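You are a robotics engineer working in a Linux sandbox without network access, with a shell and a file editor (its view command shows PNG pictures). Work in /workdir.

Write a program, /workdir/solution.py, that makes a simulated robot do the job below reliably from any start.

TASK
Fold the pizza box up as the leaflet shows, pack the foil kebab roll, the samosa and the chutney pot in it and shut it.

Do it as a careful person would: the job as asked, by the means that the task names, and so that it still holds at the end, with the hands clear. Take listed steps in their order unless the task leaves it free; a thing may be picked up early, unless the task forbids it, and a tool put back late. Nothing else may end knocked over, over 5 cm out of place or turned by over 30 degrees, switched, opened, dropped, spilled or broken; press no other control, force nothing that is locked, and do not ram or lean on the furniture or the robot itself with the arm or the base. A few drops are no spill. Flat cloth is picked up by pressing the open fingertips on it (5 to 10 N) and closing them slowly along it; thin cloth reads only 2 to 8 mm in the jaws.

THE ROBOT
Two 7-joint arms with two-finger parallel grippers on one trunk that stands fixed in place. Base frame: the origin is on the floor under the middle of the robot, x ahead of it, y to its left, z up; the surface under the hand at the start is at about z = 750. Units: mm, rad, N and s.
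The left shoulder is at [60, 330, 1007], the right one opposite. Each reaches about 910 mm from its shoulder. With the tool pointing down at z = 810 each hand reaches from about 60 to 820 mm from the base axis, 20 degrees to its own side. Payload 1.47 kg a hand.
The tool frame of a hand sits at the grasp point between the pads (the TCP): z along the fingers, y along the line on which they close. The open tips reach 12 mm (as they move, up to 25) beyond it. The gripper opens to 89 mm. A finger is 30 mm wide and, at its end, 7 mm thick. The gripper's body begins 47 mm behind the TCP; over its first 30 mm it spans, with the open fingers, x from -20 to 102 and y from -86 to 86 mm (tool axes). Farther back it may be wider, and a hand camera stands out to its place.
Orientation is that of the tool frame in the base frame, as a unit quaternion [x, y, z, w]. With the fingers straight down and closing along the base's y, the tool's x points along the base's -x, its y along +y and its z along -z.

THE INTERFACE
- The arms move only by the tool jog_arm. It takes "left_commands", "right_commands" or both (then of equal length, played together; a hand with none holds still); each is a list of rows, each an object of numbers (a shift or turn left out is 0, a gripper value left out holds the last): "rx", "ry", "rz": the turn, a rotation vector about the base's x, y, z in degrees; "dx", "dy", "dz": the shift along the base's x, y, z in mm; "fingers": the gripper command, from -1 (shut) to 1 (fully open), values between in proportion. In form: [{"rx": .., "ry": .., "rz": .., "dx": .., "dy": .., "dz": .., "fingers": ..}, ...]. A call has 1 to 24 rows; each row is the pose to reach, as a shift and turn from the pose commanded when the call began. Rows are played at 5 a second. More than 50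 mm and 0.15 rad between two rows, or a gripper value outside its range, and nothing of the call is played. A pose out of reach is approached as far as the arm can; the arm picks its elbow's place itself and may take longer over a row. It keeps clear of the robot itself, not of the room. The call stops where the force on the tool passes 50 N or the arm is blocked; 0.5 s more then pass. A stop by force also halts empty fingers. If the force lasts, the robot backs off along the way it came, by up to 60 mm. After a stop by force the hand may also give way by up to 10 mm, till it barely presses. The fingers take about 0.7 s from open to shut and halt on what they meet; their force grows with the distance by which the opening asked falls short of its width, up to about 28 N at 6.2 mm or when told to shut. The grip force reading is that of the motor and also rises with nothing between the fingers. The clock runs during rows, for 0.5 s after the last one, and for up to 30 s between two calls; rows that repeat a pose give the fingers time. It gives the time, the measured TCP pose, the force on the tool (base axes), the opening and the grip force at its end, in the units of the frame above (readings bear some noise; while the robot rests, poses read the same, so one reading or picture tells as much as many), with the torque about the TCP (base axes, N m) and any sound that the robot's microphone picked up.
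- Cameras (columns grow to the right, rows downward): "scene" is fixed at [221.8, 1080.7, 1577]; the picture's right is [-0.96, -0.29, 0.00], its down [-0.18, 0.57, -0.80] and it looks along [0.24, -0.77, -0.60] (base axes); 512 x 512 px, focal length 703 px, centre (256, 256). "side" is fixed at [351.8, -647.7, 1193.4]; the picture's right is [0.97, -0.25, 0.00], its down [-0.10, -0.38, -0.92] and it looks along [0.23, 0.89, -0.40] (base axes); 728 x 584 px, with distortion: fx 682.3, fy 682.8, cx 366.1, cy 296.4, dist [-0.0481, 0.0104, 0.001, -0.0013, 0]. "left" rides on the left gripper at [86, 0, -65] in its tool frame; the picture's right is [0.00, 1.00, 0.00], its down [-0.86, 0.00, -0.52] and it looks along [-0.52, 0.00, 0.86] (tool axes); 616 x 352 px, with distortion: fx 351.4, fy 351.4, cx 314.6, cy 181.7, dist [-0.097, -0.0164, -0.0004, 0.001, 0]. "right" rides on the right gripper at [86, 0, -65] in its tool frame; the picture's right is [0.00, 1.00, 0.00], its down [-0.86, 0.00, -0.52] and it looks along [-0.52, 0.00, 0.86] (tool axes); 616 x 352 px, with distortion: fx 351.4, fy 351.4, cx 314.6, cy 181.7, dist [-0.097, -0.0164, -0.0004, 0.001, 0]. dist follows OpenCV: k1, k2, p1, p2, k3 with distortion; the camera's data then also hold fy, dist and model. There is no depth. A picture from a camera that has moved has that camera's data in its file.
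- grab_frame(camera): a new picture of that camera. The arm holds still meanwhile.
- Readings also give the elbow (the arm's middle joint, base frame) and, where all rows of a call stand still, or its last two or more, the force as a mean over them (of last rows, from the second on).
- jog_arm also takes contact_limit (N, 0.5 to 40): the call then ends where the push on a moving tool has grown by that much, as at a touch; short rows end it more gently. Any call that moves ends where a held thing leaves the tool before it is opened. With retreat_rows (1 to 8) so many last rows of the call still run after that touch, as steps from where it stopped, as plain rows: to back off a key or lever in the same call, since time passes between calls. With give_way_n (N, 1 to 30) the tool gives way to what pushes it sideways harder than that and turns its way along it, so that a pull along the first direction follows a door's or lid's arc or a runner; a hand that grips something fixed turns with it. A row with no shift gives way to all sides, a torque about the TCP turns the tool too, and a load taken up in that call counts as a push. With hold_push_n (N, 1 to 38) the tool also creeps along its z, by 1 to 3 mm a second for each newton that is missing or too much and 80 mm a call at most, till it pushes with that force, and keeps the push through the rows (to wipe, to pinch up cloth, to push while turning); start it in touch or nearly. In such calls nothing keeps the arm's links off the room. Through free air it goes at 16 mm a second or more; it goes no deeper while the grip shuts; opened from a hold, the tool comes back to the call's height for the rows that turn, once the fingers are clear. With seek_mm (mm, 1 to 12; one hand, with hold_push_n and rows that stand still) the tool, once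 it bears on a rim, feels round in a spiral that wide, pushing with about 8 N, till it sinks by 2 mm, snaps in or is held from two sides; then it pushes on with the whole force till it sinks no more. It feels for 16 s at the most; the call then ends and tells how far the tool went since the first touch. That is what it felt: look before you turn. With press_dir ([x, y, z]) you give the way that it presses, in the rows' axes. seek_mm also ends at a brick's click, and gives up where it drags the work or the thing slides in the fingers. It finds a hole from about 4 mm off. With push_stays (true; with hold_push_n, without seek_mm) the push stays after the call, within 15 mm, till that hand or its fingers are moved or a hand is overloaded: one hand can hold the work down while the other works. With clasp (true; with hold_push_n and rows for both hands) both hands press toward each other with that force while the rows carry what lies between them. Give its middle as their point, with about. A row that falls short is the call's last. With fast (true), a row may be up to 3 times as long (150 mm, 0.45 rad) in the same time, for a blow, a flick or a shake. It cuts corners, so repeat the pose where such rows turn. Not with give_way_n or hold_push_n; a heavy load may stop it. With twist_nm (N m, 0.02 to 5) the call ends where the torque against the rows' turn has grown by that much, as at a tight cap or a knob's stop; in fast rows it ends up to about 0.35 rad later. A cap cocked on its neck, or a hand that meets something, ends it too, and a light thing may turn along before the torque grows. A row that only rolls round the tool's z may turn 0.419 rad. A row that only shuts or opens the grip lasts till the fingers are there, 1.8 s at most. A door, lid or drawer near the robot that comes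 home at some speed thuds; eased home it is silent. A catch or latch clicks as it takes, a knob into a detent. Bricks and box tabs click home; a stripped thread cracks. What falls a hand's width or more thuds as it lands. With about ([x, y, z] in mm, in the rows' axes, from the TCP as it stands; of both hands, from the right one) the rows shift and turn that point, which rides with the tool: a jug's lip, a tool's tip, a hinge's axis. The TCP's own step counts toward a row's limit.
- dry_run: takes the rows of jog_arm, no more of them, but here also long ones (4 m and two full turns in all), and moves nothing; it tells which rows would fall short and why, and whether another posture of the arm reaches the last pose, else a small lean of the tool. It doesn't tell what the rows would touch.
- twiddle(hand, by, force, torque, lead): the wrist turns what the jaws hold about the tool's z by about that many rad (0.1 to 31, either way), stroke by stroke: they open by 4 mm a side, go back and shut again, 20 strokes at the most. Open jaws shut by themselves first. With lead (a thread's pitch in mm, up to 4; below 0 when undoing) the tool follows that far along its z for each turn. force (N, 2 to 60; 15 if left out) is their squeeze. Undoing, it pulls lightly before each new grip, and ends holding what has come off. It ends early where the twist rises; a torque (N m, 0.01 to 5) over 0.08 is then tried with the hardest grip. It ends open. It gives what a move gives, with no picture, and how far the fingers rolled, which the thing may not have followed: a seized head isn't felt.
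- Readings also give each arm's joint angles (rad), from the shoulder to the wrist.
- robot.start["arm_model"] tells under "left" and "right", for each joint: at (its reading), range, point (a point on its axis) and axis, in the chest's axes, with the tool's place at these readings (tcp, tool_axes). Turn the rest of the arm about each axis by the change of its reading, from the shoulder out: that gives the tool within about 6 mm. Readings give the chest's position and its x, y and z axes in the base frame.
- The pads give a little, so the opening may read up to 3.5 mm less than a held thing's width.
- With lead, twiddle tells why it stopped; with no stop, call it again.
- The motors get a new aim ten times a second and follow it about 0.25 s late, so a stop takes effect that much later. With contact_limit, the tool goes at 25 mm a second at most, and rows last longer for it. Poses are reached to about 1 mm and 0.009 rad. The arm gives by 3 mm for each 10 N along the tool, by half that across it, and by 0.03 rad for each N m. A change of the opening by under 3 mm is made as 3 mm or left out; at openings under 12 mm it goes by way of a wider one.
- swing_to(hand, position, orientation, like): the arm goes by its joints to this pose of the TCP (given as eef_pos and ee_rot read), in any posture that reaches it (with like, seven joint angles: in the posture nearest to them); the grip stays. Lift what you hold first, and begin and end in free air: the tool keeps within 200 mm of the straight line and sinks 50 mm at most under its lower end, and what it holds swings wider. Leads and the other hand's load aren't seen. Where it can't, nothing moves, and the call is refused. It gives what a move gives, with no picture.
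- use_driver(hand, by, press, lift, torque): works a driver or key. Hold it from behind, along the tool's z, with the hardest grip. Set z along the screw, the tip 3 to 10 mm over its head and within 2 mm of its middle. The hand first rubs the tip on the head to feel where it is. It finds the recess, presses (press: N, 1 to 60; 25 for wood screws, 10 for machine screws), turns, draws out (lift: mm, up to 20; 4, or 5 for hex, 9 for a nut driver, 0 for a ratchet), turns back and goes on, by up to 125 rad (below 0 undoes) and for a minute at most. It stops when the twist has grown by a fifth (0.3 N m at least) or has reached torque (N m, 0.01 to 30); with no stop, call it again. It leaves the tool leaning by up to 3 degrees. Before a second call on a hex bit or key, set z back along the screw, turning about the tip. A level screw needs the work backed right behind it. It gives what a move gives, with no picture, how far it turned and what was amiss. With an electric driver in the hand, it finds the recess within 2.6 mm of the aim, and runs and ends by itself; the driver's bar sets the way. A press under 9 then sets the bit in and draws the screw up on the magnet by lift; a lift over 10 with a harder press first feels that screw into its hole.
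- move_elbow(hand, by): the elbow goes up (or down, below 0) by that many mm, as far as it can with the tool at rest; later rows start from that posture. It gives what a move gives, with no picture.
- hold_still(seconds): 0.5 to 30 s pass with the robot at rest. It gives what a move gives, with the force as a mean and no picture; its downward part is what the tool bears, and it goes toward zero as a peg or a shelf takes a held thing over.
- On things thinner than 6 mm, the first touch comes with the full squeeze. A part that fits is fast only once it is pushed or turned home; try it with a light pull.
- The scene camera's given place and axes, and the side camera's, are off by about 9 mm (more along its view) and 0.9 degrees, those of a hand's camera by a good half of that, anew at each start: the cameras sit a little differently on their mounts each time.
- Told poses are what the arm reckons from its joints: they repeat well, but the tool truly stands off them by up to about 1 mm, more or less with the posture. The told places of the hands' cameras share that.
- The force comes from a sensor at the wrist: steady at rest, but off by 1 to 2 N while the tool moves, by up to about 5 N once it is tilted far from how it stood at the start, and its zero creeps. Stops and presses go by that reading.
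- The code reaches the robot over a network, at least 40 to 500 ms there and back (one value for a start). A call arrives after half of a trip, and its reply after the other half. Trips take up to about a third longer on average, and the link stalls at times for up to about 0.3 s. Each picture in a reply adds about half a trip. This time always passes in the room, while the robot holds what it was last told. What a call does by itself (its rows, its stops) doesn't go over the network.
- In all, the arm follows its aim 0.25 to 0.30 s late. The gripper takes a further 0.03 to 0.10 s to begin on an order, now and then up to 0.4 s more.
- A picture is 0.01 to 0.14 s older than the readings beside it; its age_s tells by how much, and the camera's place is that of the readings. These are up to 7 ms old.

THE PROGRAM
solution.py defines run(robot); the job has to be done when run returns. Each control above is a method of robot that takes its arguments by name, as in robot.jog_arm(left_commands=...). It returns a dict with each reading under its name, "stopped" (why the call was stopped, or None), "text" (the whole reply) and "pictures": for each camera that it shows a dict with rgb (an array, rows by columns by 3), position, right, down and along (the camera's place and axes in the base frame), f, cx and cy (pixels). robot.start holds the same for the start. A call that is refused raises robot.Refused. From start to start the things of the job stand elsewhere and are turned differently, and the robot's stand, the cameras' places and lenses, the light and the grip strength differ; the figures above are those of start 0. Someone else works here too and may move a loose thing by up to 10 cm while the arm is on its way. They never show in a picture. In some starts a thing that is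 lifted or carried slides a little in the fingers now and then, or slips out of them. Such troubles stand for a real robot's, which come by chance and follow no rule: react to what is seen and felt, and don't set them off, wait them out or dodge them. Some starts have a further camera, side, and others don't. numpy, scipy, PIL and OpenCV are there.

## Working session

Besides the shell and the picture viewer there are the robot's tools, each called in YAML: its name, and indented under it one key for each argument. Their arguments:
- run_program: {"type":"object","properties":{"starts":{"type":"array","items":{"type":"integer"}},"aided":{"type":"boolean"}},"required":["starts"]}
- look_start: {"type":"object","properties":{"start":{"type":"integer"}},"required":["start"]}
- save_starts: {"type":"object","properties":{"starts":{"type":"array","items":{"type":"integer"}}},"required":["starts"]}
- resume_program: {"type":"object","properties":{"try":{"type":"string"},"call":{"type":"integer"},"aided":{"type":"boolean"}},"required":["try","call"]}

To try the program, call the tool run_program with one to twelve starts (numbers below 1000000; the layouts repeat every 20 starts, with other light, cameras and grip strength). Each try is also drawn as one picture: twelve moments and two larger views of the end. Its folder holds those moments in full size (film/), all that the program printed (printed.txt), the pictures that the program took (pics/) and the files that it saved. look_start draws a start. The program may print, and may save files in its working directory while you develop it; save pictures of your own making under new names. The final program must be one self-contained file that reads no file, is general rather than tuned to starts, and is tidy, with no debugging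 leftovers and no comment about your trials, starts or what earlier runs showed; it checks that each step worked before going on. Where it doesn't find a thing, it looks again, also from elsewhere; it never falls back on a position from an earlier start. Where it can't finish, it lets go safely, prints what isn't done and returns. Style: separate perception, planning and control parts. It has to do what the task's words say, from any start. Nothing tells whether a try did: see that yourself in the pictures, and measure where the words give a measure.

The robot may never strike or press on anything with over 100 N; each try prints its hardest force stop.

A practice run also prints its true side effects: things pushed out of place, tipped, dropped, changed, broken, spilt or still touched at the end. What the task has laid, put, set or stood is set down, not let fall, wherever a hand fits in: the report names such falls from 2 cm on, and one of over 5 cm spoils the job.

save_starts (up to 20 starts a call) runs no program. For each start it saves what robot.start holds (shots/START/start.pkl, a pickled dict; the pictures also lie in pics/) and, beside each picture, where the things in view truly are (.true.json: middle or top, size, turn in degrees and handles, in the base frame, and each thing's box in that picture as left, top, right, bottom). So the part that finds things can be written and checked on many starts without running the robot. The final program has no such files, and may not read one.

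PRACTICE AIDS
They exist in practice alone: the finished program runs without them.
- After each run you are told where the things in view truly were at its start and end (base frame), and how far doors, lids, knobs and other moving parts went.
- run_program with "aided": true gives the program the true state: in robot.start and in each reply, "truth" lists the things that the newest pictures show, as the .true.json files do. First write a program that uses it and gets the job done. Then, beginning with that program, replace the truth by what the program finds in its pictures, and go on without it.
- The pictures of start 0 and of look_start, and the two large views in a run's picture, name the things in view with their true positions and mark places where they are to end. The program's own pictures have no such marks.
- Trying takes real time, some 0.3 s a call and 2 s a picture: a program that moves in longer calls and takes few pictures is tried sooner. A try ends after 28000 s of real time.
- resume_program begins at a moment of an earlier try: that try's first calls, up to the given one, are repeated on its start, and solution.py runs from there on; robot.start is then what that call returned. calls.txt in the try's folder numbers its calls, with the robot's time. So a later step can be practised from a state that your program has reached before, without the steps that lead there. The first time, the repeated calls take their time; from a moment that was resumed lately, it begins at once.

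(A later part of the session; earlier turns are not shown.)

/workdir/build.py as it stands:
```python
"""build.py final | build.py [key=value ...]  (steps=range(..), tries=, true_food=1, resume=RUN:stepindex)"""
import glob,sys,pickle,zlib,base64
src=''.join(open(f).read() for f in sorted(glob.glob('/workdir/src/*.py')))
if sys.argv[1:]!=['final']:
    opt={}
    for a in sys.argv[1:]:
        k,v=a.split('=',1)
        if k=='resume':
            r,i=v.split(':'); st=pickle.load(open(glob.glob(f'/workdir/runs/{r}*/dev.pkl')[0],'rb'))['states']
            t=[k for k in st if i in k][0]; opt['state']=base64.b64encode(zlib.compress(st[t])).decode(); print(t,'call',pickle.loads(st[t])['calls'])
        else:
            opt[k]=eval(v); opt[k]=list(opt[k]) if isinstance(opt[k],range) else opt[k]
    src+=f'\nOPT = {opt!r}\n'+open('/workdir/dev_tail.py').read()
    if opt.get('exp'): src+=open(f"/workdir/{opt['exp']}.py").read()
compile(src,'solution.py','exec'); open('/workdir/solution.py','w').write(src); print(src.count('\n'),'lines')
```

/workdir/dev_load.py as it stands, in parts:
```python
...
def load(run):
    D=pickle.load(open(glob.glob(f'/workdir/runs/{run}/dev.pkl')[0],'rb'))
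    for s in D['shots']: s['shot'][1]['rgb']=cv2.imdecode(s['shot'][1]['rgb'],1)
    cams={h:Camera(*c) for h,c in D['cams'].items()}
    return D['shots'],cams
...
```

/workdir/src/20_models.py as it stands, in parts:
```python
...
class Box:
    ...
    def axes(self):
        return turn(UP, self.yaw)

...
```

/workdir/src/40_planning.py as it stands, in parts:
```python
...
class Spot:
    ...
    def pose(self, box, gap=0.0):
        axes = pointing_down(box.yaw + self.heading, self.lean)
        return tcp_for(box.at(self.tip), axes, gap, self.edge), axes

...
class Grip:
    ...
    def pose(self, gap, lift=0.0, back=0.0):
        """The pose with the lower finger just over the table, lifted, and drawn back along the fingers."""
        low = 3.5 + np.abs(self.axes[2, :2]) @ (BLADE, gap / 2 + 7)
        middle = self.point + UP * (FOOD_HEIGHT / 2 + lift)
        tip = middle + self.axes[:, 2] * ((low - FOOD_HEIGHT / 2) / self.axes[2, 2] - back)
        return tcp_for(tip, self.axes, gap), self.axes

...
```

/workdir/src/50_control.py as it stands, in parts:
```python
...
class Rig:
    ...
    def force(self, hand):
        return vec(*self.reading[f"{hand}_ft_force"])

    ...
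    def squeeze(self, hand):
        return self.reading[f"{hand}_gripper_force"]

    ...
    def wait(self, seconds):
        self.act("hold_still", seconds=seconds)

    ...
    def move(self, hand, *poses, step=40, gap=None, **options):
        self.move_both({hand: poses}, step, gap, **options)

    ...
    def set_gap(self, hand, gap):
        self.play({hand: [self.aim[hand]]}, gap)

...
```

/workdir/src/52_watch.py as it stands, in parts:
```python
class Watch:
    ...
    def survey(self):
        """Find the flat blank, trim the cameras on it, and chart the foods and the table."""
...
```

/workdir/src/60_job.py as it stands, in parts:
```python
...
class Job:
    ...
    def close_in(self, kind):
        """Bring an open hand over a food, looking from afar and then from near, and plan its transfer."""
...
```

```bash
cd /workdir && cat > e3.py <<'EOF'

def experiment(job):
    import os
    rig = job.rig; job.watch.survey(); kind = KINDS[0]
    key = int(DEV['truth']['pizza box']['centre'][0]); PL = OPT['plans']; plan = PL[OPT['keys'].get(key, key) % len(PL)]
    take, put = job.close_in(kind); hand = take.hand
    rig.move(hand, take.pose(58, back=55), gap=58)
    rig.move(hand, take.pose(58, back=5), step=6, contact_limit=4)
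    def gap(g):
        try: rig.set_gap(hand, g)
        except Setback: pass
        return rig.gap(hand), rig.squeeze(hand), rig.reading['t'], '!' * bool(rig.reading['stopped'])
    rig.laden = True; W = []; out = []
    for i in range(70):
        try: rig.move(hand, take.pose(30.5), gap=plan[0])
        except Setback: pass
        t = rig.reading['t']
        for g in plan[1:]: t0 = rig.reading['t']; a = gap(g)
        rig.wait(0.5); w = (a[0] + a[1] / 0.6 + rig.gap(hand) + rig.squeeze(hand) / 0.6) / 2
        W.append(w); out.append(f"{a[3]}{a[0]}/{a[1]}({a[2]-t0:.1f})")
        if w < 35.0 or max(a[1], rig.squeeze(hand)) > 7: break
        gap(52)
    print('PLAN', plan, 'lean', np.degrees(np.arcsin(take.axes[2, :2])).round(), 'n', len(W), 'w', np.percentile(W[:-1] or W, [0, 50, 100]), round(W[-1], 1), *out[-4:])
    if rig.squeeze(hand) < 1.2 and plan[-1] > 32: print('second', gap(plan[-1] - 3.1))
    z = rig.force(hand)[2]
    try: rig.move(hand, take.pose(30.5, 15), step=6); rig.wait(0.5)
    except Setback as e: print(str(e)[:60])
    print('lift', rig.gap(hand), rig.squeeze(hand), round(rig.force(hand)[2] - z, 1), DEV['truth'][kind.name]['centre'][2])
    rig.laden = False; rig.move(hand, take.pose(30.5), step=6); gap(58); rig.move(hand, take.pose(58, back=55))
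EOF
python3 - <<'EOF'
import glob,json
for s in range(20):
    f=glob.glob(f'/workdir/shots/{s}/pics/*scene*.true.json')
    if f:
        t=json.load(open(f[0])); t=t['things'] if isinstance(t,dict) else t
        print(s,[x['centre'] for x in t if x['name'] in('pizza box','foil kebab roll')])
EOF
```

```text
0 [[503.0, 51.0, 751.0], [725.0, 146.0, 764.0]]
1 [[376.0, 47.0, 751.0], [610.0, -5.0, 764.0]]
2 [[496.0, -21.0, 751.0], [710.0, -33.0, 764.0]]
3 [[467.0, 147.0, 751.0], [679.0, 23.0, 764.0]]
4 [[477.0, 23.0, 751.0], [693.0, 51.0, 764.0]]
5 [[582.0, 154.0, 751.0], [801.0, 7.0, 764.0]]
6 [[527.0, 32.0, 751.0], [728.0, 12.0, 764.0]]
7 [[552.0, -64.0, 751.0], [738.0, -29.0, 764.0]]
8 [[491.0, -8.0, 751.0], [718.0, 53.0, 764.0]]
9 [[553.0, 40.0, 751.0], [770.0, 19.0, 764.0]]
10 [[530.0, 84.0, 751.0], [787.0, 88.0, 764.0]]
11 [[419.0, 198.0, 751.0], [636.0, 44.0, 764.0]]
12 [[559.0, 16.0, 751.0], [753.0, 15.0, 764.0]]
13 [[527.0, 47.0, 751.0], [748.0, -9.0, 764.0]]
14 [[439.0, -134.0, 751.0], [678.0, -57.0, 764.0]]
15 [[506.0, 89.0, 751.0], [718.0, 14.0, 764.0]]
16 [[477.0, -36.0, 751.0], [684.0, -3.0, 764.0]]
17 [[481.0, 61.0, 751.0], [668.0, 46.0, 764.0]]
18 [[582.0, -84.0, 751.0], [781.0, -116.0, 764.0]]
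19 [[465.0, 43.0, 751.0], [687.0, 94.0, 764.0]]
```

```bash
cd /workdir && python3 build.py "exp='e3'" 'plans=[(43,33),(39.5,36.3,33.1),(40.5,30.5)]' 'keys={376:0,496:0,467:0,527:0,491:1,419:1,439:1,506:1,477:2,481:2,465:2}'
```

```text
2207 lines
```

run_program:
  starts: [41,42,43,46,48,51,54,55,44,56,57,59]
  aided: true

```text
start 41: the program ran to its end; ended at 60 s after 47 calls; force stops 0; side effects: none; picture: runs/102_start41/film.png
truly, at the start (base frame, mm): pizza box middle [376.0, 47.0, 751.0], turned 10.0 degrees; foil kebab roll middle [610.0, -5.0, 764.0], turned -96.0 degrees; pizza box inside top [376.0, 48.0, 753.0], turned 10.0 degrees; samosa middle [550.0, 303.0, 764.0], turned 11.0 degrees; chutney pot middle [626.0, -111.0, 764.0], turned -73.0 degrees; pizza box right lid wing middle [438.0, 307.0, 751.0], turned to 0.0 degrees (shut 90.0, open 0.0); tumbler middle [580.0, 445.0, 796.0], turned -90.0 degrees; pizza box right back ear middle [470.0, 189.0, 751.0], turned to 0.0 degrees (shut 90.0, open 0.0); pizza box lid middle [332.0, 284.0, 751.0], turned to 0.0 degrees (shut 90.0, open 0.0); pizza box lid flap middle [312.0, 396.0, 751.0], turned to 0.0 degrees (shut 90.0, open 0.0); pizza box wall top middle [403.0, -104.0, 751.0], turned to -0.0 degrees (shut 90.0, open 0.0); pizza box back wall middle [354.0, 168.0, 751.0], turned to 0.0 degrees (shut 90.0, open 0.0); pizza box inner wall middle [409.0, -133.0, 751.0], turned to -0.0 degrees (shut 90.0, open 0.0); pizza box front wall middle [398.0, -74.0, 751.0], turned to -0.0 degrees (shut 90.0, open 0.0); toothpick holder middle [329.0, -211.0, 764.0], turned -46.0 degrees; pizza box left front ear middle [282.0, -95.0, 751.0], turned to -0.0 degrees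 (shut 90.0, open 0.0)
truly, at the end (base frame, mm): pizza box middle [376.0, 47.0, 751.0], turned 10.0 degrees; foil kebab roll middle [611.0, -4.0, 764.0], turned -90.0 degrees; pizza box inside top [376.0, 48.0, 753.0], turned 10.0 degrees; samosa middle [550.0, 303.0, 764.0], turned 11.0 degrees; chutney pot middle [626.0, -111.0, 764.0], turned -73.0 degrees; pizza box right front ear middle [514.0, -53.0, 751.0], turned to -0.0 degrees (shut 90.0, open 0.0); pizza box right side middle [492.0, 68.0, 751.0], turned to 0.0 degrees (shut 90.0, open 0.0); box leaflet middle [789.0, 15.0, 878.0], turned -90.0 degrees; pizza box front wall middle [398.0, -74.0, 751.0], turned to -0.0 degrees (shut 90.0, open 0.0); pizza box wall top middle [403.0, -104.0, 751.0], turned to -0.0 degrees (shut 90.0, open 0.0); pizza box inner wall middle [409.0, -133.0, 751.0], turned to -0.0 degrees (shut 90.0, open 0.0); pizza box right back ear middle [470.0, 189.0, 751.0], turned to 0.0 degrees (shut 90.0, open 0.0); peach saucer middle [495.0, -245.0, 761.0], turned -90.0 degrees; chicken scrap middle [680.0, -282.0, 765.0], turned -117.0 degrees; jug lid middle [532.0, -452.0, 970.0], turned 28.0 degrees; chicken bone middle [695.0, -289.0, 766.0], turned -142.0 degrees
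truly, parts that move: pizza box right lid wing turns from 90 (shut) to 0 (open) degrees: 0 at the start, 0 to 0 on the way, 0 at the end; pizza box right back ear turns from 90 (shut) to 0 (open) degrees: 0 at the start, 0 to 0 on the way, 0 at the end; pizza box lid turns from 90 (shut) to 0 (open) degrees: 0 at the start, 0 to 0 on the way, 0 at the end; pizza box lid flap turns from 90 (shut) to 0 (open) degrees: 0 at the start, 0 to 0 on the way, 0 at the end; pizza box wall top turns from 90 (shut) to 0 (open) degrees: -0 at the start, -0 to -0 on the way, -0 at the end; pizza box back wall turns from 90 (shut) to 0 (open) degrees: 0 at the start, 0 to 0 on the way, 0 at the end; pizza box inner wall turns from 90 (shut) to 0 (open) degrees: -0 at the start, -0 to -0 on the way, -0 at the end; pizza box front wall turns from 90 (shut) to 0 (open) degrees: -0 at the start, -0 to -0 on the way, -0 at the end
PLAN (43, 33) lean [0. 0.] n 4 w [35.1 35.2 38.5] 34.9 !34.5/0.1(1.5) 33.6/1.0(1.0) 32.9/1.4(1.2) 33.1/1.1(1.0)
second (30.8, 1.6, 55.1, '!')
lift 30.8 0.9 -1.4 779.0

start 42: the program ran to its end; ended at 451 s after 310 calls; force stops 0; side effects: none; picture: runs/102_start42/film.png
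truly, at the start (base frame, mm): pizza box middle [496.0, -21.0, 751.0], turned 1.0 degrees; foil kebab roll middle [710.0, -33.0, 764.0], turned -93.0 degrees; pizza box inside top [496.0, -19.0, 753.0], turned 1.0 degrees; samosa middle [684.0, 210.0, 764.0], turned 135.0 degrees; chutney pot middle [730.0, -138.0, 764.0], turned -68.0 degrees; pizza box left lid wing middle [383.0, 221.0, 751.0], turned to 0.0 degrees (shut 90.0, open 0.0); toothpick holder middle [429.0, -261.0, 764.0], turned -46.0 degrees; pizza box lid middle [491.0, 220.0, 751.0], turned to 0.0 degrees (shut 90.0, open 0.0); pizza box left back ear middle [375.0, 99.0, 751.0], turned to 0.0 degrees (shut 90.0, open 0.0); pizza box back wall middle [493.0, 102.0, 751.0], turned to 0.0 degrees (shut 90.0, open 0.0); holder cap middle [404.0, -284.0, 764.0], turned -49.0 degrees; pizza box left front ear middle [381.0, -146.0, 751.0], turned to -0.0 degrees (shut 90.0, open 0.0); pizza box wall top middle [500.0, -174.0, 751.0], turned to -0.0 degrees (shut 90.0, open 0.0); pizza box inner wall middle [501.0, -204.0, 751.0], turned to -0.0 degrees (shut 90.0, open 0.0); pizza box front wall middle [499.0, -144.0, 751.0], turned to -0.0 degrees (shut 90.0, open 0.0); pizza box lid flap middle [488.0, 333.0, 751.0], turned to 0.0 degrees (shut 90.0, open 0.0)
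truly, at the end (base frame, mm): pizza box middle [496.0, -21.0, 751.0], turned 1.0 degrees; foil kebab roll middle [711.0, -32.0, 764.0], turned -88.0 degrees; pizza box inside top [496.0, -19.0, 753.0], turned 1.0 degrees; samosa middle [684.0, 210.0, 764.0], turned 135.0 degrees; chutney pot middle [730.0, -138.0, 764.0], turned -68.0 degrees; pizza box right side middle [615.0, -18.0, 751.0], turned to 0.0 degrees (shut 90.0, open 0.0); pizza box right front ear middle [617.0, -141.0, 751.0], turned to -0.0 degrees (shut 90.0, open 0.0); box leaflet middle [889.0, -35.0, 878.0], turned -90.0 degrees; pizza box right back ear middle [611.0, 104.0, 751.0], turned to 0.0 degrees (shut 90.0, open 0.0); pizza box front wall middle [499.0, -144.0, 751.0], turned to -0.0 degrees (shut 90.0, open 0.0); pizza box wall top middle [500.0, -174.0, 751.0], turned to -0.0 degrees (shut 90.0, open 0.0); pizza box back wall middle [493.0, 102.0, 751.0], turned to 0.0 degrees (shut 90.0, open 0.0); pizza box inner wall middle [501.0, -204.0, 751.0], turned to -0.0 degrees (shut 90.0, open 0.0); peach saucer middle [595.0, -295.0, 761.0], turned -90.0 degrees; pizza box right lid wing middle [598.0, 226.0, 751.0], turned to 0.0 degrees (shut 90.0, open 0.0); chicken scrap middle [780.0, -332.0, 765.0], turned -117.0 degrees
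truly, parts that move: pizza box left lid wing turns from 90 (shut) to 0 (open) degrees: 0 at the start, 0 to 0 on the way, 0 at the end; pizza box lid turns from 90 (shut) to 0 (open) degrees: 0 at the start, 0 to 0 on the way, 0 at the end; pizza box left back ear turns from 90 (shut) to 0 (open) degrees: 0 at the start, 0 to 0 on the way, 0 at the end; pizza box back wall turns from 90 (shut) to 0 (open) degrees: 0 at the start, 0 to 0 on the way, 0 at the end; pizza box left front ear turns from 90 (shut) to 0 (open) degrees: -0 at the start, -0 to -0 on the way, -0 at the end; pizza box wall top turns from 90 (shut) to 0 (open) degrees: -0 at the start, -0 to -0 on the way, -0 at the end; pizza box inner wall turns from 90 (shut) to 0 (open) degrees: -0 at the start, -0 to -0 on the way, -0 at the end; pizza box front wall turns from 90 (shut) to 0 (open) degrees: -0 at the start, -0 to -0 on the way, -0 at the end
PLAN (43, 33) lean [2. 4.] n 70 w [35.  35.8 36.9] 35.6 33.6/1.8(1.4) 33.1/1.6(1.4) 33.6/1.1(1.4) 33.1/1.5(1.3)
second (31.2, 3.0, 443.4, '')
lift 31.2 3.1 -1.8 779.0

start 43: the program ran to its end; ended at 56 s after 35 calls; force stops 0; side effects: none; picture: runs/102_start43/film.png
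truly, at the start (base frame, mm): pizza box middle [467.0, 147.0, 751.0], turned 5.0 degrees; foil kebab roll middle [679.0, 23.0, 764.0], turned -110.0 degrees; pizza box inside top [467.0, 149.0, 753.0], turned 5.0 degrees; samosa middle [681.0, 179.0, 764.0], turned -5.0 degrees; chutney pot middle [599.0, -90.0, 764.0], turned -178.0 degrees; pizza box back wall middle [456.0, 270.0, 751.0], turned to 0.0 degrees (shut 90.0, open 0.0); pizza box lid middle [445.0, 388.0, 751.0], turned to 0.0 degrees (shut 90.0, open 0.0); pizza box left back ear middle [338.0, 259.0, 751.0], turned to 0.0 degrees (shut 90.0, open 0.0); pizza box left lid wing middle [337.0, 381.0, 751.0], turned to 0.0 degrees (shut 90.0, open 0.0); pizza box right back ear middle [574.0, 280.0, 751.0], turned to 0.0 degrees (shut 90.0, open 0.0); pizza box right lid wing middle [552.0, 401.0, 751.0], turned to 0.0 degrees (shut 90.0, open 0.0); pizza box left side middle [349.0, 137.0, 751.0], turned to 0.0 degrees (shut 90.0, open 0.0); pizza box left front ear middle [361.0, 15.0, 751.0], turned to 0.0 degrees (shut 90.0, open 0.0); pizza box lid flap middle [435.0, 501.0, 751.0], turned to 0.0 degrees (shut 90.0, open 0.0); pizza box inner wall middle [484.0, -34.0, 751.0], turned to -0.0 degrees (shut 90.0, open 0.0); toothpick holder middle [379.0, -211.0, 764.0], turned -46.0 degrees
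truly, at the end (base frame, mm): pizza box middle [467.0, 147.0, 751.0], turned 5.0 degrees; foil kebab roll middle [677.0, 24.0, 764.0], turned -110.0 degrees; pizza box inside top [467.0, 149.0, 753.0], turned 5.0 degrees; samosa middle [681.0, 179.0, 764.0], turned -5.0 degrees; chutney pot middle [599.0, -90.0, 764.0], turned -178.0 degrees; pizza box right front ear middle [596.0, 36.0, 751.0], turned to -0.0 degrees (shut 90.0, open 0.0); box leaflet middle [839.0, 15.0, 878.0], turned -90.0 degrees; pizza box right side middle [585.0, 158.0, 751.0], turned to -0.0 degrees (shut 90.0, open 0.0); pizza box front wall middle [478.0, 25.0, 751.0], turned to -0.0 degrees (shut 90.0, open 0.0); pizza box wall top middle [481.0, -5.0, 751.0], turned to -0.0 degrees (shut 90.0, open 0.0); pizza box inner wall middle [484.0, -34.0, 751.0], turned to -0.0 degrees (shut 90.0, open 0.0); pizza box right back ear middle [574.0, 280.0, 751.0], turned to 0.0 degrees (shut 90.0, open 0.0); peach saucer middle [545.0, -245.0, 761.0], turned -90.0 degrees; holder cap middle [354.0, -234.0, 764.0], turned -49.0 degrees; pizza box left front ear middle [361.0, 15.0, 751.0], turned to 0.0 degrees (shut 90.0, open 0.0); chicken scrap middle [730.0, -282.0, 765.0], turned -117.0 degrees
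truly, parts that move: pizza box back wall turns from 90 (shut) to 0 (open) degrees: 0 at the start, 0 to 0 on the way, 0 at the end; pizza box lid turns from 90 (shut) to 0 (open) degrees: 0 at the start, 0 to 0 on the way, 0 at the end; pizza box left back ear turns from 90 (shut) to 0 (open) degrees: 0 at the start, 0 to 0 on the way, 0 at the end; pizza box left lid wing turns from 90 (shut) to 0 (open) degrees: 0 at the start, 0 to 0 on the way, 0 at the end; pizza box right back ear turns from 90 (shut) to 0 (open) degrees: 0 at the start, 0 to 0 on the way, 0 at the end; pizza box right lid wing turns from 90 (shut) to 0 (open) degrees: 0 at the start, 0 to 0 on the way, 0 at the end; pizza box left side turns from 90 (shut) to 0 (open) degrees: 0 at the start, 0 to 0 on the way, 0 at the end; pizza box left front ear turns from 90 (shut) to 0 (open) degrees: 0 at the start, 0 to 0 on the way, 0 at the end
PLAN (43, 33) lean [ 0. -4.] n 2 w [35.4 35.4 35.4] 34.3 !34.0/0.8(1.9) 33.2/0.6(1.2)
second (30.4, 3.2, 49.6, '')
lift 30.4 3.4 -3.1 780.0

start 46: the program ran to its end; ended at 94 s after 67 calls; force stops 0; side effects: none; picture: runs/102_start46/film.png
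truly, at the start (base frame, mm): pizza box middle [527.0, 32.0, 751.0], turned 14.0 degrees; foil kebab roll middle [728.0, 12.0, 764.0], turned -98.0 degrees; pizza box inside top [527.0, 33.0, 753.0], turned 14.0 degrees; samosa middle [704.0, 226.0, 764.0], turned 115.0 degrees; chutney pot middle [712.0, -145.0, 764.0], turned -79.0 degrees; pizza box left front ear middle [441.0, -115.0, 751.0], turned to -0.0 degrees (shut 90.0, open 0.0); toothpick holder middle [429.0, -211.0, 764.0], turned -46.0 degrees; holder cap middle [404.0, -234.0, 764.0], turned -49.0 degrees; pizza box left side middle [412.0, 4.0, 751.0], turned to 0.0 degrees (shut 90.0, open 0.0); pizza box left lid wing middle [365.0, 244.0, 751.0], turned to 0.0 degrees (shut 90.0, open 0.0); pizza box lid middle [471.0, 266.0, 751.0], turned to 0.0 degrees (shut 90.0, open 0.0); pizza box left back ear middle [384.0, 123.0, 751.0], turned to 0.0 degrees (shut 90.0, open 0.0); pizza box back wall middle [498.0, 151.0, 751.0], turned to 0.0 degrees (shut 90.0, open 0.0); pizza box front wall middle [556.0, -88.0, 751.0], turned to -0.0 degrees (shut 90.0, open 0.0); pizza box wall top middle [563.0, -117.0, 751.0], turned to -0.0 degrees (shut 90.0, open 0.0); pizza box inner wall middle [570.0, -146.0, 751.0], turned to -0.0 degrees (shut 90.0, open 0.0)
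truly, at the end (base frame, mm): pizza box middle [527.0, 32.0, 751.0], turned 14.0 degrees; foil kebab roll middle [729.0, 12.0, 764.0], turned -96.0 degrees; pizza box inside top [527.0, 33.0, 753.0], turned 14.0 degrees; samosa middle [704.0, 226.0, 764.0], turned 115.0 degrees; chutney pot middle [712.0, -145.0, 764.0], turned -79.0 degrees; pizza box right side middle [642.0, 59.0, 751.0], turned to 0.0 degrees (shut 90.0, open 0.0); pizza box right front ear middle [671.0, -60.0, 751.0], turned to -0.0 degrees (shut 90.0, open 0.0); box leaflet middle [870.0, 26.0, 878.0], turned -90.0 degrees; pizza box front wall middle [556.0, -88.0, 751.0], turned to -0.0 degrees (shut 90.0, open 0.0); pizza box right back ear middle [613.0, 178.0, 751.0], turned to 0.0 degrees (shut 90.0, open 0.0); pizza box wall top middle [563.0, -117.0, 751.0], turned to -0.0 degrees (shut 90.0, open 0.0); pizza box inner wall middle [570.0, -146.0, 751.0], turned to -0.0 degrees (shut 90.0, open 0.0); pizza box back wall middle [498.0, 151.0, 751.0], turned to 0.0 degrees (shut 90.0, open 0.0); peach saucer middle [595.0, -245.0, 761.0], turned -90.0 degrees; chicken scrap middle [780.0, -282.0, 765.0], turned -117.0 degrees; pizza box left side middle [412.0, 4.0, 751.0], turned to 0.0 degrees (shut 90.0, open 0.0)
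truly, parts that move: pizza box left front ear turns from 90 (shut) to 0 (open) degrees: -0 at the start, -0 to -0 on the way, -0 at the end; pizza box left side turns from 90 (shut) to 0 (open) degrees: 0 at the start, 0 to 0 on the way, 0 at the end; pizza box left lid wing turns from 90 (shut) to 0 (open) degrees: 0 at the start, 0 to 0 on the way, 0 at the end; pizza box lid turns from 90 (shut) to 0 (open) degrees: 0 at the start, 0 to 0 on the way, 0 at the end; pizza box left back ear turns from 90 (shut) to 0 (open) degrees: 0 at the start, 0 to 0 on the way, 0 at the end; pizza box back wall turns from 90 (shut) to 0 (open) degrees: 0 at the start, 0 to 0 on the way, 0 at the end; pizza box front wall turns from 90 (shut) to 0 (open) degrees: -0 at the start, -0 to -0 on the way, -0 at the end; pizza box wall top turns from 90 (shut) to 0 (open) degrees: -0 at the start, -0 to -0 on the way, -0 at the end
PLAN (43, 33) lean [ 3. -8.] n 10 w [35.2 35.6 39.4] 34.3 32.4/1.9(1.3) !32.4/2.3(1.2) 33.5/1.0(1.2) 33.1/1.0(1.1)
second (30.4, 2.9, 87.9, '')
lift 30.4 3.8 -1.2 780.0

start 48: the program ran to its end; ended at 143 s after 107 calls; force stops 0; side effects: none; picture: runs/102_start48/film.png
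truly, at the start (base frame, mm): pizza box middle [491.0, -8.0, 751.0], turned -5.0 degrees; foil kebab roll middle [718.0, 53.0, 764.0], turned -102.0 degrees; pizza box inside top [492.0, -6.0, 753.0], turned -5.0 degrees; samosa middle [730.0, 182.0, 764.0], turned -40.0 degrees; chutney pot middle [715.0, -194.0, 764.0], turned 100.0 degrees; pizza box left back ear middle [384.0, 124.0, 751.0], turned to 0.0 degrees (shut 90.0, open 0.0); pizza box left lid wing middle [405.0, 245.0, 751.0], turned to 0.0 degrees (shut 90.0, open 0.0); pizza box back wall middle [502.0, 115.0, 751.0], turned to 0.0 degrees (shut 90.0, open 0.0); pizza box lid middle [512.0, 232.0, 751.0], turned to 0.0 degrees (shut 90.0, open 0.0); toothpick holder middle [429.0, -261.0, 764.0], turned -46.0 degrees; holder cap middle [404.0, -284.0, 764.0], turned -49.0 degrees; pizza box inner wall middle [476.0, -190.0, 751.0], turned to -0.0 degrees (shut 90.0, open 0.0); pizza box wall top middle [478.0, -161.0, 751.0], turned to -0.0 degrees (shut 90.0, open 0.0); pizza box front wall middle [481.0, -131.0, 751.0], turned to -0.0 degrees (shut 90.0, open 0.0); pizza box left front ear middle [363.0, -120.0, 751.0], turned to -0.0 degrees (shut 90.0, open 0.0); pizza box left side middle [374.0, 2.0, 751.0], turned to 0.0 degrees (shut 90.0, open 0.0)
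truly, at the end (base frame, mm): pizza box middle [491.0, -8.0, 751.0], turned -5.0 degrees; foil kebab roll middle [719.0, 51.0, 764.0], turned -101.0 degrees; pizza box inside top [492.0, -6.0, 753.0], turned -5.0 degrees; samosa middle [730.0, 182.0, 764.0], turned -40.0 degrees; chutney pot middle [715.0, -194.0, 764.0], turned 100.0 degrees; pizza box right back ear middle [619.0, 104.0, 751.0], turned to 0.0 degrees (shut 90.0, open 0.0); pizza box right side middle [609.0, -18.0, 751.0], turned to 0.0 degrees (shut 90.0, open 0.0); box leaflet middle [889.0, -35.0, 878.0], turned -90.0 degrees; pizza box right lid wing middle [620.0, 227.0, 751.0], turned to 0.0 degrees (shut 90.0, open 0.0); pizza box back wall middle [502.0, 115.0, 751.0], turned to 0.0 degrees (shut 90.0, open 0.0); pizza box right front ear middle [599.0, -140.0, 751.0], turned to -0.0 degrees (shut 90.0, open 0.0); pizza box lid middle [512.0, 232.0, 751.0], turned to 0.0 degrees (shut 90.0, open 0.0); pizza box front wall middle [481.0, -131.0, 751.0], turned to -0.0 degrees (shut 90.0, open 0.0); salt shaker middle [1010.0, 150.0, 794.0], turned -90.0 degrees; holder cap middle [404.0, -284.0, 764.0], turned -49.0 degrees; pizza box wall top middle [478.0, -161.0, 751.0], turned to -0.0 degrees (shut 90.0, open 0.0)
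truly, parts that move: pizza box left back ear turns from 90 (shut) to 0 (open) degrees: 0 at the start, 0 to 0 on the way, 0 at the end; pizza box left lid wing turns from 90 (shut) to 0 (open) degrees: 0 at the start, 0 to 0 on the way, 0 at the end; pizza box back wall turns from 90 (shut) to 0 (open) degrees: 0 at the start, 0 to 0 on the way, 0 at the end; pizza box lid turns from 90 (shut) to 0 (open) degrees: 0 at the start, 0 to 0 on the way, 0 at the end; pizza box inner wall turns from 90 (shut) to 0 (open) degrees: -0 at the start, -0 to -0 on the way, -0 at the end; pizza box wall top turns from 90 (shut) to 0 (open) degrees: -0 at the start, -0 to -0 on the way, -0 at the end; pizza box front wall turns from 90 (shut) to 0 (open) degrees: -0 at the start, -0 to -0 on the way, -0 at the end; pizza box left front ear turns from 90 (shut) to 0 (open) degrees: -0 at the start, -0 to -0 on the way, -0 at the end
PLAN (39.5, 36.3, 33.1) lean [-2.  8.] n 16 w [35.  35.5 36.5] 34.7 33.2/1.4(1.1) 33.2/1.4(1.2) 33.2/1.5(1.2) 32.7/1.3(1.1)
second (31.3, 3.4, 136.3, '')
lift 31.3 2.8 -1.6 781.0

start 51: the program ran to its end; ended at 66 s after 37 calls; force stops 0; side effects: kebab roll broken; picture: runs/102_start51/film.png
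truly, at the start (base frame, mm): pizza box middle [419.0, 198.0, 751.0], turned 11.0 degrees; foil kebab roll middle [636.0, 44.0, 764.0], turned 90.0 degrees; pizza box inside top [419.0, 200.0, 753.0], turned 11.0 degrees; samosa middle [635.0, 178.0, 764.0], turned -11.0 degrees; chutney pot middle [596.0, -63.0, 764.0], turned -40.0 degrees; pizza box inner wall middle [456.0, 19.0, 751.0], turned to -0.0 degrees (shut 90.0, open 0.0); pizza box wall top middle [450.0, 48.0, 751.0], turned to -0.0 degrees (shut 90.0, open 0.0); pizza box front wall middle [444.0, 77.0, 751.0], turned to -0.0 degrees (shut 90.0, open 0.0); peach saucer middle [495.0, -195.0, 761.0], turned -90.0 degrees; pizza box back wall middle [395.0, 319.0, 751.0], turned to 0.0 degrees (shut 90.0, open 0.0); pizza box left front ear middle [328.0, 55.0, 751.0], turned to -0.0 degrees (shut 90.0, open 0.0); toothpick holder middle [329.0, -161.0, 764.0], turned -46.0 degrees; pizza box right front ear middle [559.0, 101.0, 751.0], turned to -0.0 degrees (shut 90.0, open 0.0); pizza box lid middle [372.0, 435.0, 751.0], turned to 0.0 degrees (shut 90.0, open 0.0); pizza box left back ear middle [279.0, 295.0, 751.0], turned to 0.0 degrees (shut 90.0, open 0.0); pizza box right back ear middle [511.0, 342.0, 751.0], turned to 0.0 degrees (shut 90.0, open 0.0)
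truly, at the end (base frame, mm): pizza box middle [419.0, 198.0, 751.0], turned 11.0 degrees; foil kebab roll middle [634.0, 44.0, 764.0], turned 90.0 degrees; pizza box inside top [419.0, 200.0, 753.0], turned 11.0 degrees; samosa middle [635.0, 178.0, 764.0], turned -11.0 degrees; chutney pot middle [596.0, -63.0, 764.0], turned -40.0 degrees; pizza box right front ear middle [559.0, 101.0, 751.0], turned to -0.0 degrees (shut 90.0, open 0.0); box leaflet middle [789.0, 65.0, 878.0], turned -90.0 degrees; pizza box inner wall middle [456.0, 19.0, 751.0], turned to -0.0 degrees (shut 90.0, open 0.0); pizza box wall top middle [450.0, 48.0, 751.0], turned to -0.0 degrees (shut 90.0, open 0.0); pizza box front wall middle [444.0, 77.0, 751.0], turned to -0.0 degrees (shut 90.0, open 0.0); pizza box right side middle [535.0, 222.0, 751.0], turned to -0.0 degrees (shut 90.0, open 0.0); jug lid middle [532.0, -402.0, 970.0], turned 28.0 degrees; peach saucer middle [495.0, -195.0, 761.0], turned -90.0 degrees; chicken scrap middle [680.0, -232.0, 765.0], turned -117.0 degrees; chicken bone middle [695.0, -239.0, 766.0], turned -142.0 degrees; flatbread piece middle [715.0, -242.0, 758.0]
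truly, parts that move: pizza box inner wall turns from 90 (shut) to 0 (open) degrees: -0 at the start, -0 to -0 on the way, -0 at the end; pizza box wall top turns from 90 (shut) to 0 (open) degrees: -0 at the start, -0 to -0 on the way, -0 at the end; pizza box front wall turns from 90 (shut) to 0 (open) degrees: -0 at the start, -0 to -0 on the way, -0 at the end; pizza box back wall turns from 90 (shut) to 0 (open) degrees: 0 at the start, 0 to 0 on the way, 0 at the end; pizza box left front ear turns from 90 (shut) to 0 (open) degrees: -0 at the start, -0 to -0 on the way, -0 at the end; pizza box right front ear turns from 90 (shut) to 0 (open) degrees: -0 at the start, -0 to -0 on the way, -0 at the end; pizza box lid turns from 90 (shut) to 0 (open) degrees: 0 at the start, 0 to 0 on the way, 0 at the end; pizza box left back ear turns from 90 (shut) to 0 (open) degrees: 0 at the start, 0 to 0 on the way, 0 at the end
PLAN (39.5, 36.3, 33.1) lean [-2.  4.] n 2 w [35.2 35.2 35.2] 34.9 33.6/0.9(1.8) !33.6/0.9(1.7)
second (30.4, 0.8, 58.5, '!')
lift 30.4 1.1 -0.7 770.0

start 54: the program ran to its end; ended at 129 s after 82 calls; force stops 0; side effects: none; picture: runs/102_start54/film.png
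truly, at the start (base frame, mm): pizza box middle [439.0, -134.0, 751.0], turned 19.0 degrees; foil kebab roll middle [678.0, -57.0, 764.0], turned -90.0 degrees; pizza box inside top [438.0, -133.0, 753.0], turned 19.0 degrees; samosa middle [635.0, 132.0, 764.0], turned 44.0 degrees; chutney pot middle [671.0, -293.0, 764.0], turned 99.0 degrees; pizza box right lid wing middle [461.0, 132.0, 751.0], turned to 0.0 degrees (shut 90.0, open 0.0); pizza box lid middle [360.0, 94.0, 751.0], turned to 0.0 degrees (shut 90.0, open 0.0); pizza box right back ear middle [511.0, 20.0, 751.0], turned to 0.0 degrees (shut 90.0, open 0.0); pizza box back wall middle [399.0, -18.0, 751.0], turned to -0.0 degrees (shut 90.0, open 0.0); pizza box lid flap middle [323.0, 201.0, 751.0], turned to 0.0 degrees (shut 90.0, open 0.0); pizza box left lid wing middle [257.0, 62.0, 751.0], turned to 0.0 degrees (shut 90.0, open 0.0); pizza box left front ear middle [367.0, -288.0, 751.0], turned to -0.0 degrees (shut 90.0, open 0.0); toothpick holder middle [379.0, -361.0, 764.0], turned -46.0 degrees; pizza box front wall middle [479.0, -251.0, 751.0], turned to -0.0 degrees (shut 90.0, open 0.0); pizza box left side middle [327.0, -173.0, 751.0], turned to 0.0 degrees (shut 90.0, open 0.0); holder cap middle [354.0, -384.0, 764.0], turned -49.0 degrees
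truly, at the end (base frame, mm): pizza box middle [439.0, -134.0, 751.0], turned 19.0 degrees; foil kebab roll middle [654.0, -136.0, 764.0], turned -88.0 degrees; pizza box inside top [438.0, -133.0, 753.0], turned 19.0 degrees; samosa middle [635.0, 132.0, 764.0], turned 44.0 degrees; chutney pot middle [671.0, -293.0, 764.0], turned 99.0 degrees; pizza box right front ear middle [590.0, -212.0, 751.0], turned to -0.0 degrees (shut 90.0, open 0.0); pizza box right side middle [551.0, -96.0, 751.0], turned to -0.0 degrees (shut 90.0, open 0.0); box leaflet middle [814.0, -128.0, 878.0], turned -89.0 degrees; pizza box front wall middle [479.0, -251.0, 751.0], turned to -0.0 degrees (shut 90.0, open 0.0); pizza box right back ear middle [511.0, 20.0, 751.0], turned to 0.0 degrees (shut 90.0, open 0.0); pizza box wall top middle [489.0, -279.0, 751.0], turned to -0.0 degrees (shut 90.0, open 0.0); pizza box inner wall middle [498.0, -307.0, 751.0], turned to -0.0 degrees (shut 90.0, open 0.0); pizza box back wall middle [399.0, -18.0, 751.0], turned to -0.0 degrees (shut 90.0, open 0.0); peach saucer middle [545.0, -395.0, 761.0], turned -90.0 degrees; bread crumb middle [710.0, 150.0, 752.0], turned -90.0 degrees; chicken scrap middle [730.0, -432.0, 765.0], turned -117.0 degrees
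truly, parts that move: pizza box right lid wing turns from 90 (shut) to 0 (open) degrees: 0 at the start, 0 to 0 on the way, 0 at the end; pizza box lid turns from 90 (shut) to 0 (open) degrees: 0 at the start, 0 to 0 on the way, 0 at the end; pizza box right back ear turns from 90 (shut) to 0 (open) degrees: 0 at the start, 0 to 0 on the way, 0 at the end; pizza box back wall turns from 90 (shut) to 0 (open) degrees: -0 at the start, -0 to -0 on the way, -0 at the end; pizza box lid flap turns from 90 (shut) to 0 (open) degrees: 0 at the start, 0 to 0 on the way, 0 at the end; pizza box left lid wing turns from 90 (shut) to 0 (open) degrees: 0 at the start, 0 to 0 on the way, 0 at the end; pizza box left front ear turns from 90 (shut) to 0 (open) degrees: -0 at the start, -0 to -0 on the way, -0 at the end; pizza box front wall turns from 90 (shut) to 0 (open) degrees: -0 at the start, -0 to -0 on the way, -0 at the end
PLAN (39.5, 36.3, 33.1) lean [1. 4.] n 10 w [35.4 35.8 36.6] 35.0 32.6/1.7(1.3) 32.6/2.0(1.4) 32.6/2.2(1.4) 32.6/0.8(1.4)
lift 32.6 1.6 -2.0 779.0

start 55: the program ran to its end; ended at 58 s after 36 calls; force stops 0; side effects: none; picture: runs/102_start55/film.png
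truly, at the start (base frame, mm): pizza box middle [506.0, 89.0, 751.0], turned 8.0 degrees; foil kebab roll middle [718.0, 14.0, 764.0], turned -97.0 degrees; pizza box inside top [505.0, 91.0, 753.0], turned 8.0 degrees; samosa middle [740.0, 167.0, 764.0], turned -163.0 degrees; chutney pot middle [685.0, -120.0, 764.0], turned -36.0 degrees; toothpick holder middle [429.0, -211.0, 764.0], turned -46.0 degrees; peach saucer middle [595.0, -245.0, 761.0], turned -90.0 degrees; holder cap middle [404.0, -234.0, 764.0], turned -49.0 degrees; pizza box inner wall middle [532.0, -92.0, 751.0], turned to -0.0 degrees (shut 90.0, open 0.0); jug lid middle [632.0, -452.0, 970.0], turned 28.0 degrees; pizza box back wall middle [488.0, 211.0, 751.0], turned to 0.0 degrees (shut 90.0, open 0.0); pizza box wall top middle [528.0, -63.0, 751.0], turned to -0.0 degrees (shut 90.0, open 0.0); pizza box left back ear middle [371.0, 193.0, 751.0], turned to 0.0 degrees (shut 90.0, open 0.0); curry plate middle [446.0, -367.0, 764.0], turned -50.0 degrees; pizza box front wall middle [523.0, -33.0, 751.0], turned to -0.0 degrees (shut 90.0, open 0.0); pizza box lid middle [471.0, 328.0, 751.0], turned to 0.0 degrees (shut 90.0, open 0.0)
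truly, at the end (base frame, mm): pizza box middle [506.0, 89.0, 751.0], turned 8.0 degrees; foil kebab roll middle [717.0, 14.0, 764.0], turned -97.0 degrees; pizza box inside top [505.0, 91.0, 753.0], turned 8.0 degrees; samosa middle [740.0, 167.0, 764.0], turned -163.0 degrees; chutney pot middle [685.0, -120.0, 764.0], turned -36.0 degrees; pizza box right front ear middle [640.0, -15.0, 751.0], turned to -0.0 degrees (shut 90.0, open 0.0); pizza box right side middle [623.0, 106.0, 751.0], turned to -0.0 degrees (shut 90.0, open 0.0); box leaflet middle [889.0, 15.0, 878.0], turned -90.0 degrees; pizza box front wall middle [523.0, -33.0, 751.0], turned to -0.0 degrees (shut 90.0, open 0.0); pizza box wall top middle [528.0, -63.0, 751.0], turned to -0.0 degrees (shut 90.0, open 0.0); pizza box inner wall middle [532.0, -92.0, 751.0], turned to -0.0 degrees (shut 90.0, open 0.0); pizza box right back ear middle [605.0, 227.0, 751.0], turned to 0.0 degrees (shut 90.0, open 0.0); peach saucer middle [595.0, -245.0, 761.0], turned -90.0 degrees; pizza box back wall middle [488.0, 211.0, 751.0], turned to 0.0 degrees (shut 90.0, open 0.0); chicken scrap middle [780.0, -282.0, 765.0], turned -117.0 degrees; pizza box left front ear middle [406.0, -49.0, 751.0], turned to -0.0 degrees (shut 90.0, open 0.0)
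truly, parts that move: pizza box inner wall turns from 90 (shut) to 0 (open) degrees: -0 at the start, -0 to -0 on the way, -0 at the end; pizza box back wall turns from 90 (shut) to 0 (open) degrees: 0 at the start, 0 to 0 on the way, 0 at the end; pizza box wall top turns from 90 (shut) to 0 (open) degrees: -0 at the start, -0 to -0 on the way, -0 at the end; pizza box left back ear turns from 90 (shut) to 0 (open) degrees: 0 at the start, 0 to 0 on the way, 0 at the end; pizza box front wall turns from 90 (shut) to 0 (open) degrees: -0 at the start, -0 to -0 on the way, -0 at the end; pizza box lid turns from 90 (shut) to 0 (open) degrees: 0 at the start, 0 to 0 on the way, 0 at the end; pizza box left front ear turns from 90 (shut) to 0 (open) degrees: -0 at the start, -0 to -0 on the way, -0 at the end; pizza box right front ear turns from 90 (shut) to 0 (open) degrees: -0 at the start, -0 to -0 on the way, -0 at the end
PLAN (39.5, 36.3, 33.1) lean [-3.  8.] n 2 w [36.7 36.7 36.7] 34.6 !33.6/1.5(1.4) 32.3/1.4(1.2)
lift 32.3 1.0 -1.4 769.0

start 44: the program ran to its end; ended at 66 s after 50 calls; force stops 0; side effects: kebab roll broken; picture: runs/102_start44/film.png
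truly, at the start (base frame, mm): pizza box middle [477.0, 23.0, 751.0], turned 11.0 degrees; foil kebab roll middle [693.0, 51.0, 764.0], turned -76.0 degrees; pizza box inside top [477.0, 25.0, 753.0], turned 11.0 degrees; samosa middle [680.0, 164.0, 764.0], turned 103.0 degrees; chutney pot middle [665.0, -167.0, 764.0], turned 25.0 degrees; toothpick holder middle [379.0, -261.0, 764.0], turned -46.0 degrees; pizza box left front ear middle [384.0, -119.0, 751.0], turned to -0.0 degrees (shut 90.0, open 0.0); pizza box inner wall middle [511.0, -156.0, 751.0], turned to -0.0 degrees (shut 90.0, open 0.0); pizza box wall top middle [506.0, -127.0, 751.0], turned to -0.0 degrees (shut 90.0, open 0.0); holder cap middle [354.0, -284.0, 764.0], turned -49.0 degrees; pizza box front wall middle [500.0, -98.0, 751.0], turned to -0.0 degrees (shut 90.0, open 0.0); pizza box back wall middle [455.0, 144.0, 751.0], turned to 0.0 degrees (shut 90.0, open 0.0); pizza box lid middle [433.0, 260.0, 751.0], turned to 0.0 degrees (shut 90.0, open 0.0); pizza box left lid wing middle [326.0, 244.0, 751.0], turned to 0.0 degrees (shut 90.0, open 0.0); pizza box left back ear middle [339.0, 122.0, 751.0], turned to 0.0 degrees (shut 90.0, open 0.0); peach saucer middle [545.0, -295.0, 761.0], turned -90.0 degrees
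truly, at the end (base frame, mm): pizza box middle [477.0, 23.0, 751.0], turned 11.0 degrees; foil kebab roll middle [687.0, 49.0, 764.0], turned -83.0 degrees; pizza box inside top [477.0, 25.0, 753.0], turned 11.0 degrees; samosa middle [680.0, 164.0, 764.0], turned 103.0 degrees; chutney pot middle [665.0, -167.0, 764.0], turned 25.0 degrees; pizza box right side middle [594.0, 45.0, 751.0], turned to -0.0 degrees (shut 90.0, open 0.0); pizza box right front ear middle [616.0, -75.0, 751.0], turned to -0.0 degrees (shut 90.0, open 0.0); box leaflet middle [839.0, -35.0, 878.0], turned -90.0 degrees; pizza box right back ear middle [571.0, 165.0, 751.0], turned to 0.0 degrees (shut 90.0, open 0.0); pizza box front wall middle [500.0, -98.0, 751.0], turned to -0.0 degrees (shut 90.0, open 0.0); pizza box back wall middle [455.0, 144.0, 751.0], turned to 0.0 degrees (shut 90.0, open 0.0); pizza box wall top middle [506.0, -127.0, 751.0], turned to -0.0 degrees (shut 90.0, open 0.0); pizza box right lid wing middle [538.0, 284.0, 751.0], turned to 0.0 degrees (shut 90.0, open 0.0); pizza box inner wall middle [511.0, -156.0, 751.0], turned to -0.0 degrees (shut 90.0, open 0.0); salt shaker middle [960.0, 150.0, 794.0], turned -90.0 degrees; holder cap middle [354.0, -284.0, 764.0], turned -49.0 degrees
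truly, parts that move: pizza box left front ear turns from 90 (shut) to 0 (open) degrees: -0 at the start, -0 to -0 on the way, -0 at the end; pizza box inner wall turns from 90 (shut) to 0 (open) degrees: -0 at the start, -0 to -0 on the way, -0 at the end; pizza box wall top turns from 90 (shut) to 0 (open) degrees: -0 at the start, -0 to -0 on the way, -0 at the end; pizza box front wall turns from 90 (shut) to 0 (open) degrees: -0 at the start, -0 to -0 on the way, -0 at the end; pizza box back wall turns from 90 (shut) to 0 (open) degrees: 0 at the start, 0 to 0 on the way, 0 at the end; pizza box lid turns from 90 (shut) to 0 (open) degrees: 0 at the start, 0 to 0 on the way, 0 at the end; pizza box left lid wing turns from 90 (shut) to 0 (open) degrees: 0 at the start, 0 to 0 on the way, 0 at the end; pizza box left back ear turns from 90 (shut) to 0 (open) degrees: 0 at the start, 0 to 0 on the way, 0 at the end
PLAN (40.5, 30.5) lean [0. 0.] n 6 w [35.8 35.9 37. ] 31.6 31.6/2.6(1.2) 31.6/2.5(1.2) 31.6/3.5(1.2) !30.8/0.3(1.7)
lift 30.8 0.7 -0.1 764.0

start 56: the program ran to its end; ended at 104 s after 82 calls; force stops 0; side effects: kebab roll broken; picture: runs/102_start56/film.png
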